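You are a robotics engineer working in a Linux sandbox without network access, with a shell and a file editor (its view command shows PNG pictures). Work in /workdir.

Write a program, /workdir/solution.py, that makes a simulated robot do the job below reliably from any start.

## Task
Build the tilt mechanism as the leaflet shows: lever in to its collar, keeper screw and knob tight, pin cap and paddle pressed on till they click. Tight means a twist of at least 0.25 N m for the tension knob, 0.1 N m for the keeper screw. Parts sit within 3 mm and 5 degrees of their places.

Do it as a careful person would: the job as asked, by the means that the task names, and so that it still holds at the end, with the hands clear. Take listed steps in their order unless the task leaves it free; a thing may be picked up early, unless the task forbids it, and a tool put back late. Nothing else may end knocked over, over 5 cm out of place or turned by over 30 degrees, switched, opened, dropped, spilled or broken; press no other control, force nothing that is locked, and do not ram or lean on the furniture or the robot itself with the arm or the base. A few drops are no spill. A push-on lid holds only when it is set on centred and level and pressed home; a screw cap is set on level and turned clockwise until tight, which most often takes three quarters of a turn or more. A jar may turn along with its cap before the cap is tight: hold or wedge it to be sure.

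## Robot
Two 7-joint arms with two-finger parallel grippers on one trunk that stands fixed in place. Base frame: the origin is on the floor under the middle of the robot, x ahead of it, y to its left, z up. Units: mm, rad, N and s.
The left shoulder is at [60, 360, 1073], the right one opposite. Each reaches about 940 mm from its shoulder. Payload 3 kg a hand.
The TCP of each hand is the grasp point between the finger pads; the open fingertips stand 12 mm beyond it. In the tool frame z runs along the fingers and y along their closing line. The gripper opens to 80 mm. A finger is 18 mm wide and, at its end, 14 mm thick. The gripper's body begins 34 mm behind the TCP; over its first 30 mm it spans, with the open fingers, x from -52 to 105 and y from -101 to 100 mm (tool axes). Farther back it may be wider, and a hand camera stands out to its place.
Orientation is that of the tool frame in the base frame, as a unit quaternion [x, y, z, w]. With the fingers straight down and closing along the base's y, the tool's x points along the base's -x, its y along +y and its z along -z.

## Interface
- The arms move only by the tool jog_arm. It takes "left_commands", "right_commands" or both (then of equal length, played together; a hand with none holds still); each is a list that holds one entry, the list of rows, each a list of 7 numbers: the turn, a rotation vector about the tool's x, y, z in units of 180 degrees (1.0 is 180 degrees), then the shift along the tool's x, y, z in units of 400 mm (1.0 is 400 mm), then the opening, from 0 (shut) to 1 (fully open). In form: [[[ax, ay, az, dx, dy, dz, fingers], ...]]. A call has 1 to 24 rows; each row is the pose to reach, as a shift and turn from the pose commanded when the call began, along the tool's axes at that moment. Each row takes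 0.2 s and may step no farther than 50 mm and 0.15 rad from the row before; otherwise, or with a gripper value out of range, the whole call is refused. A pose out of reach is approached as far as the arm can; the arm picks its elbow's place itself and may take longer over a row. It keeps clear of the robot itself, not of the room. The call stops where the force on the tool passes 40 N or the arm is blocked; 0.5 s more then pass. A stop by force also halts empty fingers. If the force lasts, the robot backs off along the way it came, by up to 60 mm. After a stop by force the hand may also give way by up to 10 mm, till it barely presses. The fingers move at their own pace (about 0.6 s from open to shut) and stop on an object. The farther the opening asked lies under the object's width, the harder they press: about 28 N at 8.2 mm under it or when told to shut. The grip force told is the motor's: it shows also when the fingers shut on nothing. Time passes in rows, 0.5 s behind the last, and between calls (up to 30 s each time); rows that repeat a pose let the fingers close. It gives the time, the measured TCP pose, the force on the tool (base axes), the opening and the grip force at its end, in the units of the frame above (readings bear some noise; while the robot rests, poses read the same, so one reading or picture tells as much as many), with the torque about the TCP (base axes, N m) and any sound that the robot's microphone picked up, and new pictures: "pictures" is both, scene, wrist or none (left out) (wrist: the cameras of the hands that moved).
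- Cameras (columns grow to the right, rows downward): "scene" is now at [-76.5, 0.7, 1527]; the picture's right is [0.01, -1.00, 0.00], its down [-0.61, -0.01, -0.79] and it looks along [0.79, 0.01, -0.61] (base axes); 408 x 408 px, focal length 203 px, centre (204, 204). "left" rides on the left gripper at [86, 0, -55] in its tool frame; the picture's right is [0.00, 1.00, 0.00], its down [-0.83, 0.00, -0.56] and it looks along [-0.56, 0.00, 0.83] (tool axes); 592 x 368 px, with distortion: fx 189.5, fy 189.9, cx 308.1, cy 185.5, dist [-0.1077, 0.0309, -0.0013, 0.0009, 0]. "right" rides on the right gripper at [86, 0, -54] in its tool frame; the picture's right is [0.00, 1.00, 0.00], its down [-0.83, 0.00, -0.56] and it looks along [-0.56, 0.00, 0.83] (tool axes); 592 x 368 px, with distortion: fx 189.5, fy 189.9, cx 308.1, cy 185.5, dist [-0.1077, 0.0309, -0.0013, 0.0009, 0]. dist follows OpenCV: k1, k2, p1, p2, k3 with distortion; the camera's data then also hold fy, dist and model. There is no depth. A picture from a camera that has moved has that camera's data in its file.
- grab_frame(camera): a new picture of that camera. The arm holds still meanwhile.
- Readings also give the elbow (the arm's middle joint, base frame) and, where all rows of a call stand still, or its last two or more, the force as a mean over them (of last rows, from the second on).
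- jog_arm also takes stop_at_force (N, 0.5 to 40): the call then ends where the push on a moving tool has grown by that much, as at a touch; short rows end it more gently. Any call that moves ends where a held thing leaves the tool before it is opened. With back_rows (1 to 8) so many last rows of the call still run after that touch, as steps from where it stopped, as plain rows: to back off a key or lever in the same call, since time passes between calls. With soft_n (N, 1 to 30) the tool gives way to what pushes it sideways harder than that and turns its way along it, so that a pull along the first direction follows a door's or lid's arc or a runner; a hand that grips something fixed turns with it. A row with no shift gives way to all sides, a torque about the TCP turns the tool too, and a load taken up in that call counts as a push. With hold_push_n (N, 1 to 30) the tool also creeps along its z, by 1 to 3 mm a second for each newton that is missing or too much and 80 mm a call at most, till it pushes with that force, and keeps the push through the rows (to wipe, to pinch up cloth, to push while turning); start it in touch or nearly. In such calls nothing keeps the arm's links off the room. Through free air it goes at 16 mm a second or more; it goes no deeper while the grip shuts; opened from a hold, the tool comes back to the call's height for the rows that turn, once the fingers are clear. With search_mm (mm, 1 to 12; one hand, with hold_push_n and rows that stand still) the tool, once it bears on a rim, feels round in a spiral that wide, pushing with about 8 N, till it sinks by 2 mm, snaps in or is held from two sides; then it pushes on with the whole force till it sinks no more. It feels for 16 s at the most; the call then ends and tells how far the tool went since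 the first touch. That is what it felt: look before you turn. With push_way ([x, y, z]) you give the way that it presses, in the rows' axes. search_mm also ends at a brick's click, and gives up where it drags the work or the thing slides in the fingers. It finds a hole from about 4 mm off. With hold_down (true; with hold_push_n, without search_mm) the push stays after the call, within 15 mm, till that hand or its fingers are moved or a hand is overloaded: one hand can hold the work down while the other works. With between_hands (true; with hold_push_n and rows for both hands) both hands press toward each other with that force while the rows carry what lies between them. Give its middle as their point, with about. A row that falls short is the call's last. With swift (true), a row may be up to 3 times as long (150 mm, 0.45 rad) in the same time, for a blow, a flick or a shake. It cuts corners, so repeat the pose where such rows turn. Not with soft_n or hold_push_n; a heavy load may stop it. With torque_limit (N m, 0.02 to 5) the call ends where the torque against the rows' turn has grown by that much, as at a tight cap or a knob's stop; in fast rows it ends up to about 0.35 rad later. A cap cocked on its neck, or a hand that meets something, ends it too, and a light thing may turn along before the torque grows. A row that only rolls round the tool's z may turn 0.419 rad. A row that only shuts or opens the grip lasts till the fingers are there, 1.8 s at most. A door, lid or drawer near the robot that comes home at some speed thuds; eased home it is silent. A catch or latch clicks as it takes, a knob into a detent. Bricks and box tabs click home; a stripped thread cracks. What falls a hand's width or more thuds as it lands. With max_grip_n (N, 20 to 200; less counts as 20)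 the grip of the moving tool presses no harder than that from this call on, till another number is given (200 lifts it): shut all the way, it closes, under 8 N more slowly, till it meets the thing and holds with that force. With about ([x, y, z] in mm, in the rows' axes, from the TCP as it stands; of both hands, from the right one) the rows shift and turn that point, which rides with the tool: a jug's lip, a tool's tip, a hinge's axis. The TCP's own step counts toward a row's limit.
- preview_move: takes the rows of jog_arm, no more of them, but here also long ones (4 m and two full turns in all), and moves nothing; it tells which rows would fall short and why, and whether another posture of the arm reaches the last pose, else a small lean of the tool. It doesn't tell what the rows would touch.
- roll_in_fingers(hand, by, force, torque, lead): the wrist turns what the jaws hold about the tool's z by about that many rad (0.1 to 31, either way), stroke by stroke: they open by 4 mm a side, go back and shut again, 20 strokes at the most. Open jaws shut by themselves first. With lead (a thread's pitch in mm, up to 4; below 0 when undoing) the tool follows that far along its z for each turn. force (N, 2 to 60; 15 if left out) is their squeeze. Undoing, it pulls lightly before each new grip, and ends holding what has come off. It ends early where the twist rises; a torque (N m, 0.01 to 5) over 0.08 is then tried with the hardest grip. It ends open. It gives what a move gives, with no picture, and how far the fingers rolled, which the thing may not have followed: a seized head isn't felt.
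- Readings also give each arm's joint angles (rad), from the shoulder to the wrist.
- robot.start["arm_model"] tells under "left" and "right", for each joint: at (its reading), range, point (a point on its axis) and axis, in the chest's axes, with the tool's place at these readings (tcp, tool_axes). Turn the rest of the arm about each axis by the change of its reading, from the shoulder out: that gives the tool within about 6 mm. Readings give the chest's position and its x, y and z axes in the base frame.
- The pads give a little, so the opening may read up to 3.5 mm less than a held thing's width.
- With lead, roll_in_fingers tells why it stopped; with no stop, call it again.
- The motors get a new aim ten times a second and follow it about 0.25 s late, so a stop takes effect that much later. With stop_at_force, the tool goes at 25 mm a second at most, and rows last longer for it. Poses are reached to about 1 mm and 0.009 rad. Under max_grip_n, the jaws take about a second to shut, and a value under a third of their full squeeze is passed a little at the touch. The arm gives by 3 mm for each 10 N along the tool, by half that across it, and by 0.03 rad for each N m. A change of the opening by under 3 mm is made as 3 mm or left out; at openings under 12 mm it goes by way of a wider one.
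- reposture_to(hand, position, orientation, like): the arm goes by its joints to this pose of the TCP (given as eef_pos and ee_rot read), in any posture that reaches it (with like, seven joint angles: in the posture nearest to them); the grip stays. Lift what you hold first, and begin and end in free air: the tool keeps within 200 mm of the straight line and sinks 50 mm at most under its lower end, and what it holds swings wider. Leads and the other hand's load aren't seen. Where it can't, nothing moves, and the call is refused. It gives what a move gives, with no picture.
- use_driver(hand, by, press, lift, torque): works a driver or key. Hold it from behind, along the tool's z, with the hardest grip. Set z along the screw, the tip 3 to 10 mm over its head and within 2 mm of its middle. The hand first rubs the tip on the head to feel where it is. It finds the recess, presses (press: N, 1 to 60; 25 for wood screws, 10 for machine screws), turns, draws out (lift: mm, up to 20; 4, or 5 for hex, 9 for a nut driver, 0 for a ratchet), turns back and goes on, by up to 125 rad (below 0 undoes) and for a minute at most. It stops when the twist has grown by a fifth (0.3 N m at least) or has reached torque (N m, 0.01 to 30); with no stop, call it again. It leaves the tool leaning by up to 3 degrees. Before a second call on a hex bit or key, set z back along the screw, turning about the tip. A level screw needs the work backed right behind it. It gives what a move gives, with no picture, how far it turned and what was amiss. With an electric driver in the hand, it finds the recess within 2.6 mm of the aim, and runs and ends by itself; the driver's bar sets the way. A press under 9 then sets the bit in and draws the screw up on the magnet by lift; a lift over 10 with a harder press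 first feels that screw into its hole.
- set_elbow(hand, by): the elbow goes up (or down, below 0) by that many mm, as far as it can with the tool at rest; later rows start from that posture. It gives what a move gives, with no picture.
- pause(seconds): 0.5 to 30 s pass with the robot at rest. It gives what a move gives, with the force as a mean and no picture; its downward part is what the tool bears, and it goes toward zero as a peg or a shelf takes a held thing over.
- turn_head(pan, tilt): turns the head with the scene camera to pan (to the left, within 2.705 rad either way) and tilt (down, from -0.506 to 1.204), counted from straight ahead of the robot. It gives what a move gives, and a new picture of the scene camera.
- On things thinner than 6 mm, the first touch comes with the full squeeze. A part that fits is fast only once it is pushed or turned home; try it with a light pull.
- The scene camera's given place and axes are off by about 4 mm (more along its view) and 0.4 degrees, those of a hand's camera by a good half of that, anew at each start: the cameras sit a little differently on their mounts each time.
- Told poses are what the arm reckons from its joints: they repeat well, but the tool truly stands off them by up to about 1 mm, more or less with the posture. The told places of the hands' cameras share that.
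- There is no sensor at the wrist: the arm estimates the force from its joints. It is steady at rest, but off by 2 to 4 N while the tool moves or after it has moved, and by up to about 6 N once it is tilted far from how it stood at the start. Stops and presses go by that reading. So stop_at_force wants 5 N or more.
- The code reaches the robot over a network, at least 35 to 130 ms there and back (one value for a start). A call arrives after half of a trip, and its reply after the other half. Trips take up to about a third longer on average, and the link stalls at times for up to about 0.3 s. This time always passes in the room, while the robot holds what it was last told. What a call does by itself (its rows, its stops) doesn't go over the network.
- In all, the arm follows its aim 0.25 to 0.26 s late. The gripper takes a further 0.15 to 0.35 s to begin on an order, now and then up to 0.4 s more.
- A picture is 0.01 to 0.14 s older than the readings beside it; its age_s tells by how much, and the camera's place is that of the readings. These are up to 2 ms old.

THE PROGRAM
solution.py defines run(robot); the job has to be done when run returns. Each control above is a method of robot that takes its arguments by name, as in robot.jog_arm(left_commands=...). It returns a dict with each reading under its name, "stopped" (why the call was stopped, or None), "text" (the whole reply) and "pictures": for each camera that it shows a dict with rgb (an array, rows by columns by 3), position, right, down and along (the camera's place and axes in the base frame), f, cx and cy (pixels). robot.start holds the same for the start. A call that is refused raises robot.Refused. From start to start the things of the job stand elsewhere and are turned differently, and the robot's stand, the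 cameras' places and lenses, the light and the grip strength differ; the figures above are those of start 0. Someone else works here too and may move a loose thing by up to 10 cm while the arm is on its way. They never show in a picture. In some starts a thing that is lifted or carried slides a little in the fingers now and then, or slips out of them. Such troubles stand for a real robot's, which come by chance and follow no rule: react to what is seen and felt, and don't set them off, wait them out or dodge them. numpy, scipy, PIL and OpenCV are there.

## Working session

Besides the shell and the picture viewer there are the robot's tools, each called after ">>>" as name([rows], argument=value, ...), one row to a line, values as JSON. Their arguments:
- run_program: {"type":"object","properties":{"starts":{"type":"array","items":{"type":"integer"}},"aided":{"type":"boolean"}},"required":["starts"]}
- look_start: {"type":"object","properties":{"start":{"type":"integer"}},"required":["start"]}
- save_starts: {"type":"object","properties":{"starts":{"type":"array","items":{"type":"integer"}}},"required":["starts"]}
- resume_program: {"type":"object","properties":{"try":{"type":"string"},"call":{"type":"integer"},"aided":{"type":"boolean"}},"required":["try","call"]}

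Start 0 reads:
clock: 0.0
left_eef_pos: [459.5, 237.9, 1032.1]
left_ee_rot: [0.0, 1.0, 0.0, 0.0]
left_force: [0.0, 0.0, 0.0]
left_moment: [0.0, 0.0, 0.0]
left_opening: 80.1
left_grasp_force: 0.0
left_joint angles: [0.145, -0.347, 0.147, 2.543, 0.061, 0.944, 0.248]
left_elbow: [26.9, 353.1, 1397.9]
right_eef_pos: [489.9, -192.2, 1089.4]
right_ee_rot: [0.0, 1.0, 0.001, 0.0]
right_force: [0.0, 0.0, 0.0]
right_moment: [0.0, 0.0, 0.0]
right_opening: 80.1
right_grasp_force: 0.0
right_joint angles: [0.195, -0.276, 0.166, 2.32, 0.051, 1.094, 0.332]
right_elbow: [50.0, -347.9, 1398.8]
chest position: [-0.1, 0.2, 1072.9]
chest axes: [[1.0, 0.0, 0.0], [0.0, 1.0, 0.0], [0.0, 0.0, 1.0]]
head pan, tilt: [0.009, 0.658]
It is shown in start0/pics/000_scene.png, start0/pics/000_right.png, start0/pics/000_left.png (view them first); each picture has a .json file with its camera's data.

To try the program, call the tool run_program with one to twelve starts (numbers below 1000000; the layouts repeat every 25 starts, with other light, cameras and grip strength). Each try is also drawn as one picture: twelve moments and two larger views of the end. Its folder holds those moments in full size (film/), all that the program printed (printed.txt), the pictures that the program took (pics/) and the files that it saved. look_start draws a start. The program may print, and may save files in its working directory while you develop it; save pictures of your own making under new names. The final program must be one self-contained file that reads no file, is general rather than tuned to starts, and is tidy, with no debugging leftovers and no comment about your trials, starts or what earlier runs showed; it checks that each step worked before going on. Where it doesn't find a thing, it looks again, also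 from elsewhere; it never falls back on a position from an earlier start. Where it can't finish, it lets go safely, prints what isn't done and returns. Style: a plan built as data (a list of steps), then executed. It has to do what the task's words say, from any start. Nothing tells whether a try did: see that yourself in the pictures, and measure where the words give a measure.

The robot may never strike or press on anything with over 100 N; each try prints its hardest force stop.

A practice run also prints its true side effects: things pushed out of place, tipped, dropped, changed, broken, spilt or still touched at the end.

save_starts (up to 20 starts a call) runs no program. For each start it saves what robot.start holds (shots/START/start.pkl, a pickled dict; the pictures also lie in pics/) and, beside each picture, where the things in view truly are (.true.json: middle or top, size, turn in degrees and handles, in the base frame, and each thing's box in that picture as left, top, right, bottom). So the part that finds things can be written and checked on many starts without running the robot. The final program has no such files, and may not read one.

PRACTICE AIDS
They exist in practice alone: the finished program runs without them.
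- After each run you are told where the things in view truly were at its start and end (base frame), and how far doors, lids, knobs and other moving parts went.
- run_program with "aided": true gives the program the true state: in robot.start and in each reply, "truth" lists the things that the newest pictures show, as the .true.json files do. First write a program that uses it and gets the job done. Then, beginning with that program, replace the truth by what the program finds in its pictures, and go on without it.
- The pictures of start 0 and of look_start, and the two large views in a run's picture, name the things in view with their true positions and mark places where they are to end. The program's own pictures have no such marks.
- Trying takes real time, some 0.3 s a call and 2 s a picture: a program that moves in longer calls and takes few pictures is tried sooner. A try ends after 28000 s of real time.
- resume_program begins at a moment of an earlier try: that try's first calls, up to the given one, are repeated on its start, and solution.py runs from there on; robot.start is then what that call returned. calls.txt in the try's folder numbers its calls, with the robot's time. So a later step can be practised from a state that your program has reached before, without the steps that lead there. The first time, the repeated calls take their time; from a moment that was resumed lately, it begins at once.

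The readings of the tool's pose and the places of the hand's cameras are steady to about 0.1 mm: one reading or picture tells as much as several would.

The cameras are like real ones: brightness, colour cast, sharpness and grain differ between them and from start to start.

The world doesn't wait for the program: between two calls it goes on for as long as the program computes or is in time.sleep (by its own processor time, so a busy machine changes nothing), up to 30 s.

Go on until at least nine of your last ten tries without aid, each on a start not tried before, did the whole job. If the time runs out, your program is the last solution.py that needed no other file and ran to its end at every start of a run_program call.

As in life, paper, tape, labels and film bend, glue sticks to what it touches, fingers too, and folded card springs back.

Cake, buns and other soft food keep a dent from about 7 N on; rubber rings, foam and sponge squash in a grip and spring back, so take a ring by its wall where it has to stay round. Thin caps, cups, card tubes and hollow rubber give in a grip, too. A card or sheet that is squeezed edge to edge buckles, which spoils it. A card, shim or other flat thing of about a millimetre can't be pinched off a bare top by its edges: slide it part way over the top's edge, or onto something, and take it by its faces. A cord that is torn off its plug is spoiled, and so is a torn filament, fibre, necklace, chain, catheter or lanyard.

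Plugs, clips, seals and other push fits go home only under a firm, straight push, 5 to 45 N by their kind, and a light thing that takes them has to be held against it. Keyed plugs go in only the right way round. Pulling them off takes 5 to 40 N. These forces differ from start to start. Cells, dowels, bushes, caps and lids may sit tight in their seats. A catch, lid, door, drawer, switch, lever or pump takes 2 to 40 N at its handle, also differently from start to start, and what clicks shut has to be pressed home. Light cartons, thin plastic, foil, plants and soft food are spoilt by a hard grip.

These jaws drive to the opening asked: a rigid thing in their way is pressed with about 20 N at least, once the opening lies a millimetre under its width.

```bash
cd /workdir; ls -laR . | head -50; cat start0/pics/*.json; nproc; free -g; python3 -V
```

```text
.:
total 16
drwxr-xr-x  4 agent agent 4096 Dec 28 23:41 .
drwxr-xr-x 22 root  root  4096 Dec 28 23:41 ..
drwxr-xr-x  2 agent agent 4096 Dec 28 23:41 pics
drwxr-xr-x  3 agent agent 4096 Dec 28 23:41 start0

./pics:
total 8
drwxr-xr-x 2 agent agent 4096 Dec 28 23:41 .
drwxr-xr-x 4 agent agent 4096 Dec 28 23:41 ..

./start0:
total 12
drwxr-xr-x 3 agent agent 4096 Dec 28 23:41 .
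drwxr-xr-x 4 agent agent 4096 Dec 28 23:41 ..
drwxr-xr-x 2 agent agent 4096 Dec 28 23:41 pics

./start0/pics:
total 780
drwxr-xr-x 2 agent agent   4096 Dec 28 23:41 .
drwxr-xr-x 3 agent agent   4096 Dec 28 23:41 ..
-rw-r--r-- 1 agent agent    270 Jan  1  1970 000_left.json
-rw-r--r-- 1 agent agent 259508 Jan  1  1970 000_left.png
-rw-r--r-- 1 agent agent    272 Jan  1  1970 000_right.json
-rw-r--r-- 1 agent agent 304578 Jan  1  1970 000_right.png
-rw-r--r-- 1 agent agent    191 Jan  1  1970 000_scene.json
-rw-r--r-- 1 agent agent 206926 Jan  1  1970 000_scene.png
{"position": [373.8, 238.3, 1086.5], "right": [-0.0003, 1.0, 0.002], "down": [0.8278, -0.0009, 0.561], "along": [0.561, 0.0018, -0.8278], "f": 189.5, "cx": 308.1, "cy": 185.5, "fy": 189.9, "dist": [-0.1077, 0.0309, -0.0013, 0.0009, 0], "model": "radial", "age_s": 0.096}{"position": [404.9, -192.3, 1143.6], "right": [0.0005, 1.0, 0.0029], "down": [0.8275, -0.002, 0.5615], "along": [0.5615, 0.0021, -0.8275], "f": 189.5, "cx": 308.1, "cy": 185.5, "fy": 189.9, "dist": [-0.1077, 0.0309, -0.0013, 0.0009, 0], "model": "radial", "age_s": 0.077}{"position": [-76.5, 0.7, 1527.0], "right": [0.0083, -1.0, 0.0], "down": [-0.6115, -0.0051, -0.7912], "along": [0.7912, 0.0066, -0.6115], "f": 203.3, "cx": 204.0, "cy": 204.0, "age_s": 0.078}2
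               total        used        free      shared  buff/cache   available
Mem:               3           0           3           0           0           3
Swap:              0           0           0
Python 3.13.15
```

View /workdir/start0/pics/000_scene.png

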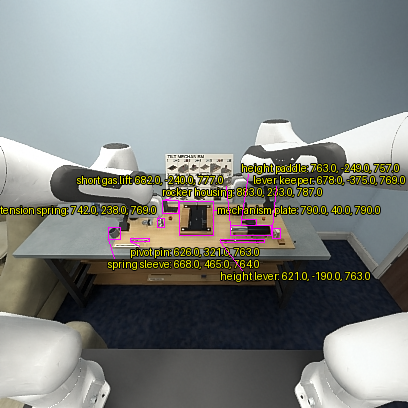

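View /workdir/start0/pics/000_right.png

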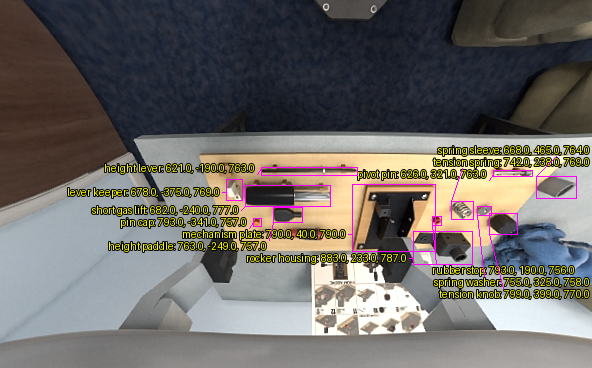

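View /workdir/start0/pics/000_left.png

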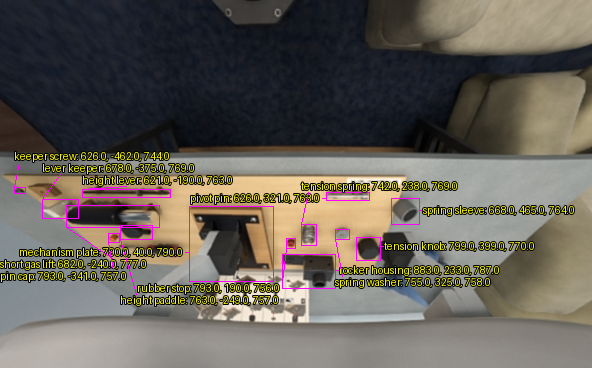

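>>> save_starts(starts=[0,1,2,3,4,5,6,7,8,9,10,11,12,13,14,15,16,17,18,19])

```text
shots/0: start.pkl, pics/000_scene.true.json, pics/000_right.true.json, pics/000_left.true.json
shots/1: start.pkl, pics/000_scene.true.json, pics/000_right.true.json, pics/000_left.true.json
shots/2: start.pkl, pics/000_scene.true.json, pics/000_right.true.json, pics/000_left.true.json
shots/3: start.pkl, pics/000_scene.true.json, pics/000_right.true.json, pics/000_left.true.json
shots/4: start.pkl, pics/000_scene.true.json, pics/000_right.true.json, pics/000_left.true.json
shots/5: start.pkl, pics/000_scene.true.json, pics/000_right.true.json, pics/000_left.true.json
shots/6: start.pkl, pics/000_scene.true.json, pics/000_right.true.json, pics/000_left.true.json
shots/7: start.pkl, pics/000_scene.true.json, pics/000_right.true.json, pics/000_left.true.json
shots/8: start.pkl, pics/000_scene.true.json, pics/000_right.true.json, pics/000_left.true.json
shots/9: start.pkl, pics/000_scene.true.json, pics/000_right.true.json, pics/000_left.true.json
shots/10: start.pkl, pics/000_scene.true.json, pics/000_right.true.json, pics/000_left.true.json
shots/11: start.pkl, pics/000_scene.true.json, pics/000_right.true.json, pics/000_left.true.json
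shots/12: start.pkl, pics/000_scene.true.json, pics/000_right.true.json, pics/000_left.true.json
shots/13: start.pkl, pics/000_scene.true.json, pics/000_right.true.json, pics/000_left.true.json
shots/14: start.pkl, pics/000_scene.true.json, pics/000_right.true.json, pics/000_left.true.json
shots/15: start.pkl, pics/000_scene.true.json, pics/000_right.true.json, pics/000_left.true.json
shots/16: start.pkl, pics/000_scene.true.json, pics/000_right.true.json, pics/000_left.true.json
shots/17: start.pkl, pics/000_scene.true.json, pics/000_right.true.json, pics/000_left.true.json
shots/18: start.pkl, pics/000_scene.true.json, pics/000_right.true.json, pics/000_left.true.json
shots/19: start.pkl, pics/000_scene.true.json, pics/000_right.true.json, pics/000_left.true.json
```

>>> look_start(start=1)

```text
clock: 0.0
left_eef_pos: [575.8, 321.3, 1039.8]
left_ee_rot: [0.0, 1.0, 0.0, -0.001]
left_force: [0.0, 0.0, 0.0]
left_moment: [0.0, 0.0, 0.0]
left_opening: 80.1
left_grasp_force: 0.0
left_joint angles: [0.054, -0.056, 0.019, 2.22, 0.002, 0.979, 0.073]
left_elbow: [125.0, 355.1, 1393.1]
right_eef_pos: [565.1, -156.3, 1031.7]
right_ee_rot: [0.0, 1.0, 0.0, 0.0]
right_force: [0.0, 0.0, 0.0]
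right_moment: [0.0, 0.0, 0.0]
right_opening: 80.1
right_grasp_force: 0.1
right_joint angles: [0.304, 0.033, 0.08, 2.135, -0.003, 0.974, 0.387]
right_elbow: [146.0, -325.9, 1385.8]
chest position: [0.1, 0.1, 1073.1]
chest axes: [[1.0, 0.0, 0.0], [0.0, 1.0, 0.0], [0.0, 0.0, 1.0]]
head pan, tilt: [0.197, 0.77]
pictures: runs/002_start1/pics/000_scene.png, runs/002_start1/pics/000_right.png, runs/002_start1/pics/000_left.png
```

```bash
cd /workdir; ls -R shots/0 runs; for f in shots/0/pics/*.true.json; do echo $f; cat $f; echo; done; python3 -c "
import pickle
d=pickle.load(open('shots/0/start.pkl','rb'))
for k,v in d.items():
    if k=='pictures':
        for c,p in v.items(): print(c,{a:(b if a!='rgb' else b.shape) for a,b in p.items()})
    else: print(k,':',v)
"
```

```text
runs:
002_start1

runs/002_start1:
pics

runs/002_start1/pics:
000_left.json
000_left.png
000_right.json
000_right.png
000_scene.json
000_scene.png

shots/0:
pics
start.pkl

shots/0/pics:
000_left.json
000_left.png
000_left.true.json
000_right.json
000_right.png
000_right.true.json
000_scene.json
000_scene.png
000_scene.true.json
shots/0/pics/000_left.true.json
{"time_s": 0.0, "things": [{"name": "mechanism plate", "centre": [790.0, 40.0, 790.0], "size": [176.0, 250.0, 82.0], "yaw": -90.0, "tilt": 0, "foot_top_z": [749.0, 831.0], "box": [189, 206, 273, 281]}, {"name": "rubber stop", "centre": [793.0, 190.0, 756.0], "size": [22.0, 21.0, 14.0], "yaw": -55.0, "tilt": 0, "foot_top_z": [749.0, 763.0], "box": [286, 238, 295, 248]}, {"name": "rocker housing", "centre": [883.0, 233.0, 787.0], "size": [58.0, 150.0, 77.0], "yaw": 175.0, "tilt": 0, "foot_top_z": [749.0, 826.0], "box": [282, 254, 335, 288]}, {"name": "pivot pin", "centre": [626.0, 321.0, 763.0], "size": [16.0, 16.0, 92.0], "yaw": -180.0, "tilt":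 90, "foot_top_z": [754.0, 772.0], "box": [326, 192, 369, 200]}, {"name": "tension spring", "centre": [742.0, 238.0, 769.0], "size": [35.0, 33.0, 40.0], "yaw": -172.0, "tilt": 0, "foot_top_z": [749.0, 789.0], "box": [301, 224, 316, 245]}, {"name": "spring sleeve", "centre": [668.0, 465.0, 764.0], "size": [46.0, 46.0, 37.0], "yaw": -113.0, "tilt": 16, "foot_top_z": [738.0, 790.0], "box": [391, 198, 419, 224]}, {"name": "spring washer", "centre": [755.0, 325.0, 758.0], "size": [35.0, 33.0, 5.0], "yaw": -90.0, "tilt": 0, "foot_top_z": [756.0, 761.0], "box": [335, 229, 349, 239]}, {"name": "height lever", "centre": [621.0, -190.0, 763.0], "size": [18.0, 18.0, 220.0], "yaw": -180.0, "tilt": 90, "foot_top_z": [752.0, 773.0], "box": [82, 189, 170, 197]}, {"name": "lever keeper", "centre": [678.0, -375.0, 769.0], "size": [15.0, 52.0, 40.0], "yaw": 100.0, "tilt": 0, "foot_top_z": [749.0, 789.0], "box": [42, 199, 78, 218]}, {"name": "short gas lift", "centre": [682.0, -240.0, 777.0], "size": [50.0, 49.0, 200.0], "yaw": 0.0, "tilt": 90, "foot_top_z": [752.0, 802.0], "box": [66, 205, 159, 227]}, {"name": "pin cap", "centre": [793.0, -341.0, 757.0], "size": [17.0, 17.0, 17.0], "yaw": -54.0, "tilt": 0, "foot_top_z": [749.0, 766.0], "box": [108, 233, 119, 242]}, {"name": "tension knob", "centre": [799.0, 399.0, 770.0], "size": [54.0, 54.0, 42.0], "yaw": 126.0, "tilt": 0, "foot_top_z": [749.0, 791.0], "box": [356, 237, 380, 260]}, {"name": "keeper screw", "centre": [626.0, -462.0, 744.0], "size": [11.0, 11.0, 16.0], "yaw": 16.0, "tilt": 76, "foot_top_z": [736.0, 753.0], "box": [14, 187, 25, 193]}, {"name": "height paddle", "centre": [763.0, -249.0, 757.0], "size": [16.0, 44.0, 78.0], "yaw": 97.0, "tilt": 90, "foot_top_z": [749.0, 765.0], "box": [120, 225, 152, 239]}]}
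shots/0/pics/000_right.true.json
{"time_s": 0.0, "things": [{"name": "mechanism plate", "centre": [790.0, 40.0, 790.0], "size": [176.0, 250.0, 82.0], "yaw": -90.0, "tilt": 0, "foot_top_z": [749.0, 831.0], "box": [352, 184, 435, 251]}, {"name": "rubber stop", "centre": [793.0, 190.0, 756.0], "size": [22.0, 21.0, 14.0], "yaw": -55.0, "tilt": 0, "foot_top_z": [749.0, 763.0], "box": [432, 216, 441, 225]}, {"name": "rocker housing", "centre": [883.0, 233.0, 787.0], "size": [58.0, 150.0, 77.0], "yaw": 175.0, "tilt": 0, "foot_top_z": [749.0, 826.0], "box": [413, 231, 472, 264]}, {"name": "pivot pin", "centre": [626.0, 321.0, 763.0], "size": [16.0, 16.0, 92.0], "yaw": -180.0, "tilt": 90, "foot_top_z": [754.0, 772.0], "box": [493, 170, 532, 176]}, {"name": "tension spring", "centre": [742.0, 238.0, 769.0], "size": [35.0, 33.0, 40.0], "yaw": -172.0, "tilt": 0, "foot_top_z": [749.0, 789.0], "box": [451, 201, 473, 219]}, {"name": "spring sleeve", "centre": [668.0, 465.0, 764.0], "size": [46.0, 46.0, 37.0], "yaw": -113.0, "tilt": 16, "foot_top_z": [738.0, 790.0], "box": [536, 176, 576, 198]}, {"name": "spring washer", "centre": [755.0, 325.0, 758.0], "size": [35.0, 33.0, 5.0], "yaw": -90.0, "tilt": 0, "foot_top_z": [756.0, 761.0], "box": [477, 206, 491, 215]}, {"name": "height lever", "centre": [621.0, -190.0, 763.0], "size": [18.0, 18.0, 220.0], "yaw": -180.0, "tilt": 90, "foot_top_z": [752.0, 773.0], "box": [261, 167, 357, 175]}, {"name": "lever keeper", "centre": [678.0, -375.0, 769.0], "size": [15.0, 52.0, 40.0], "yaw": 100.0, "tilt": 0, "foot_top_z": [749.0, 789.0], "box": [226, 179, 242, 200]}, {"name": "short gas lift", "centre": [682.0, -240.0, 777.0], "size": [50.0, 49.0, 200.0], "yaw": 0.0, "tilt": 90, "foot_top_z": [752.0, 802.0], "box": [245, 185, 330, 206]}, {"name": "pin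 cap", "centre": [793.0, -341.0, 757.0], "size": [17.0, 17.0, 17.0], "yaw": -54.0, "tilt": 0, "foot_top_z": [749.0, 766.0], "box": [253, 218, 261, 226]}, {"name": "tension knob", "centre": [799.0, 399.0, 770.0], "size": [54.0, 54.0, 42.0], "yaw": 126.0, "tilt": 0, "foot_top_z": [749.0, 791.0], "box": [489, 213, 517, 234]}, {"name": "keeper screw", "centre": [626.0, -462.0, 744.0], "size": [11.0, 11.0, 16.0], "yaw": 16.0, "tilt": 76, "foot_top_z": [736.0, 753.0]}, {"name": "height paddle", "centre": [763.0, -249.0, 757.0], "size": [16.0, 44.0, 78.0], "yaw": 97.0, "tilt": 90, "foot_top_z": [749.0, 765.0], "box": [273, 207, 302, 222]}]}
shots/0/pics/000_scene.true.json
{"time_s": 0.0, "things": [{"name": "mechanism plate", "centre": [790.0, 40.0, 790.0], "size": [176.0, 250.0, 82.0], "yaw": -90.0, "tilt": 0, "foot_top_z": [749.0, 831.0], "box": [179, 201, 213, 235]}, {"name": "rubber stop", "centre": [793.0, 190.0, 756.0], "size": [22.0, 21.0, 14.0], "yaw": -55.0, "tilt": 0, "foot_top_z": [749.0, 763.0]}, {"name": "rocker housing", "centre": [883.0, 233.0, 787.0], "size": [58.0, 150.0, 77.0], "yaw": 175.0, "tilt": 0, "foot_top_z": [749.0, 826.0], "box": [162, 200, 178, 213]}, {"name": "pivot pin", "centre": [626.0, 321.0, 763.0], "size": [16.0, 16.0, 92.0], "yaw": -180.0, "tilt": 90, "foot_top_z": [754.0, 772.0], "box": [130, 238, 149, 241]}, {"name": "tension spring", "centre": [742.0, 238.0, 769.0], "size": [35.0, 33.0, 40.0], "yaw": -172.0, "tilt": 0, "foot_top_z": [749.0, 789.0], "box": [157, 218, 164, 227]}, {"name": "spring sleeve", "centre": [668.0, 465.0, 764.0], "size": [46.0, 46.0, 37.0], "yaw": -113.0, "tilt": 16, "foot_top_z": [738.0, 790.0], "box": [108, 227, 120, 239]}, {"name": "spring washer", "centre": [755.0, 325.0, 758.0], "size": [35.0, 33.0, 5.0], "yaw":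 -90.0, "tilt": 0, "foot_top_z": [756.0, 761.0]}, {"name": "height lever", "centre": [621.0, -190.0, 763.0], "size": [18.0, 18.0, 220.0], "yaw": -180.0, "tilt": 90, "foot_top_z": [752.0, 773.0], "box": [220, 239, 264, 242]}, {"name": "lever keeper", "centre": [678.0, -375.0, 769.0], "size": [15.0, 52.0, 40.0], "yaw": 100.0, "tilt": 0, "foot_top_z": [749.0, 789.0], "box": [272, 228, 280, 238]}, {"name": "short gas lift", "centre": [682.0, -240.0, 777.0], "size": [50.0, 49.0, 200.0], "yaw": 0.0, "tilt": 90, "foot_top_z": [752.0, 802.0], "box": [230, 225, 271, 235]}, {"name": "pin cap", "centre": [793.0, -341.0, 757.0], "size": [17.0, 17.0, 17.0], "yaw": -54.0, "tilt": 0, "foot_top_z": [749.0, 766.0]}, {"name": "tension knob", "centre": [799.0, 399.0, 770.0], "size": [54.0, 54.0, 42.0], "yaw": 126.0, "tilt": 0, "foot_top_z": [749.0, 791.0]}, {"name": "keeper screw", "centre": [626.0, -462.0, 744.0], "size": [11.0, 11.0, 16.0], "yaw": 16.0, "tilt": 76, "foot_top_z": [736.0, 753.0]}, {"name": "height paddle", "centre": [763.0, -249.0, 757.0], "size": [16.0, 44.0, 78.0], "yaw": 97.0, "tilt": 90, "foot_top_z": [749.0, 765.0], "box": [241, 219, 256, 225]}]}
stopped : None
text : clock: 0.0
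left_eef_pos: [459.5, 237.9, 1032.1]
left_ee_rot: [0.0, 1.0, 0.0, 0.0]
left_force: [0.0, 0.0, 0.0]
left_moment: [0.0, 0.0, 0.0]
left_opening: 80.1
left_grasp_force: 0.0
left_joint angles: [0.145, -0.347, 0.147, 2.543, 0.061, 0.944, 0.248]
left_elbow: [26.9, 353.1, 1397.9]
right_eef_pos: [489.9, -192.2, 1089.4]
right_ee_rot: [0.0, 1.0, 0.001, 0.0]
right_force: [0.0, 0.0, 0.0]
right_moment: [0.0, 0.0, 0.0]
right_opening: 80.1
right_grasp_force: 0.0
right_joint angles: [0.195, -0.276, 0.166, 2.32, 0.051, 1.094, 0.332]
right_elbow: [50.0, -347.9, 1398.8]
chest position: [-0.1, 0.2, 1072.9]
chest axes: [[1.0, 0.0, 0.0], [0.0, 1.0, 0.0], [0.0, 0.0, 1.0]]
head pan, tilt: [0.009, 0.658]
clock : 0.0
left_eef_pos : [459.5, 237.9, 1032.1]
left_ee_rot : [0.0, 1.0, 0.0, 0.0]
left_force : [0.0, 0.0, 0.0]
left_moment : [0.0, 0.0, 0.0]
left_opening : 80.1
left_grasp_force : 0.0
left_joint angles : [0.145, -0.347, 0.147, 2.543, 0.061, 0.944, 0.248]
left_elbow : [26.9, 353.1, 1397.9]
right_eef_pos : [489.9, -192.2, 1089.4]
right_ee_rot : [0.0, 1.0, 0.001, 0.0]
right_force : [0.0, 0.0, 0.0]
right_moment : [0.0, 0.0, 0.0]
right_opening : 80.1
right_grasp_force : 0.0
right_joint angles : [0.195, -0.276, 0.166, 2.32, 0.051, 1.094, 0.332]
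right_elbow : [50.0, -347.9, 1398.8]
chest position : [-0.1, 0.2, 1072.9]
chest axes : [[1.0, 0.0, 0.0], [0.0, 1.0, 0.0], [0.0, 0.0, 1.0]]
head pan, tilt : [0.009, 0.658]
scene {'position': array([-7.650e+01,  7.000e-01,  1.527e+03]), 'right': array([ 0.0083, -1.    ,  0.    ]), 'down': array([-0.6115, -0.0051, -0.7912]), 'along': array([ 0.7912,  0.0066, -0.6115]), 'f': 203.3, 'cx': 204.0, 'cy': 204.0, 'age_s': 0.078, 'rgb': (408, 408, 3)}
right {'position': array([ 404.9, -192.3, 1143.6]), 'right': array([5.0e-04, 1.0e+00, 2.9e-03]), 'down': array([ 0.8275, -0.002 ,  0.5615]), 'along': array([ 0.5615,  0.0021, -0.8275]), 'f': 189.5, 'cx': 308.1, 'cy': 185.5, 'fy': 189.9, 'dist': array([-0.1077,  0.0309, -0.0013,  0.0009,  0.    ]), 'model': 'radial', 'age_s': 0.077, 'rgb': (368, 592, 3)}
left {'position': array([ 373.8,  238.3, 1086.5]), 'right': array([-3.e-04,  1.e+00,  2.e-03]), 'down': array([ 0.8278, -0.0009,  0.561 ]), 'along': array([ 0.561 ,  0.0018, -0.8278]), 'f': 189.5, 'cx': 308.1, 'cy': 185.5, 'fy': 189.9, 'dist': array([-0.1077,  0.0309, -0.0013,  0.0009,  0.    ]), 'model': 'radial', 'age_s': 0.096, 'rgb': (368, 592, 3)}
arm_model : {'left': {'at': [0.14521, -0.34819, 0.14748, 2.54364, 0.06196, 0.94387, 0.24819], 'range': [[-2.86234, 2.86234], [-1.72788, 1.72788], [-2.86234, 2.86234], [0.10472, 3.03687], [-2.86234, 2.86234], [-0.57596, 3.12414], [-3.64774, 2.07694]], 'point': [[60.0, 360.0, 0.0], [60.0, 360.0, 0.0], [-46.7, 375.6, 297.0], [27.5, 352.5, 324.9], [374.5, 259.6, 166.1], [374.5, 259.6, 166.1], [459.8, 238.0, 59.1]], 'axis': [[0.0, 0.0, -1.0], [0.1446, 0.9895, 0.0], [0.3376, -0.0493, -0.94], [0.2797, 0.9588, 0.0501], [-0.7849, 0.1983, 0.587], [0.245, 0.9695, 0.0001], [0.0003, -0.0001, 1.0]], 'slides': [False, False, False, False, False, False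, False], 'tcp': [459.8, 238.0, -40.9], 'tool_axes': [[-1.0, -0.0007, 0.0003], [-0.0007, 1.0, 0.0001], [-0.0003, 0.0001, -1.0]]}, 'right': {'at': [0.19565, -0.27611, 0.16528, 2.32042, 0.05149, 1.0938, 0.33161], 'range': [[-2.86234, 2.86234], [-1.72788, 1.72788], [-2.86234, 2.86234], [0.10472, 3.03687], [-2.86234, 2.86234], [-0.57596, 3.12414], [-3.64774, 2.07694]], 'point': [[60.0, -360.0, 0.0], [60.0, -360.0, 0.0], [-24.5, -376.8, 304.0], [49.6, -348.2, 326.2], [406.6, -220.9, 223.3], [406.6, -220.9, 223.3], [489.9, -192.1, 116.4]], 'axis': [[0.0, 0.0, 1.0], [-0.1945, 0.9809, 0.0], [-0.2675, -0.053, 0.9621], [-0.3471, 0.9368, -0.0449], [0.8402, 0.2894, -0.4586], [-0.3252, 0.9456, 0.0009], [0.0003, 0.001, -1.0]], 'slides': [False, False, False, False, False, False, False], 'tcp': [489.9, -192.0, 16.4], 'tool_axes': [[-1.0, 0.0004, -0.0003], [0.0004, 1.0, 0.001], [0.0003, 0.001, -1.0]]}}
```

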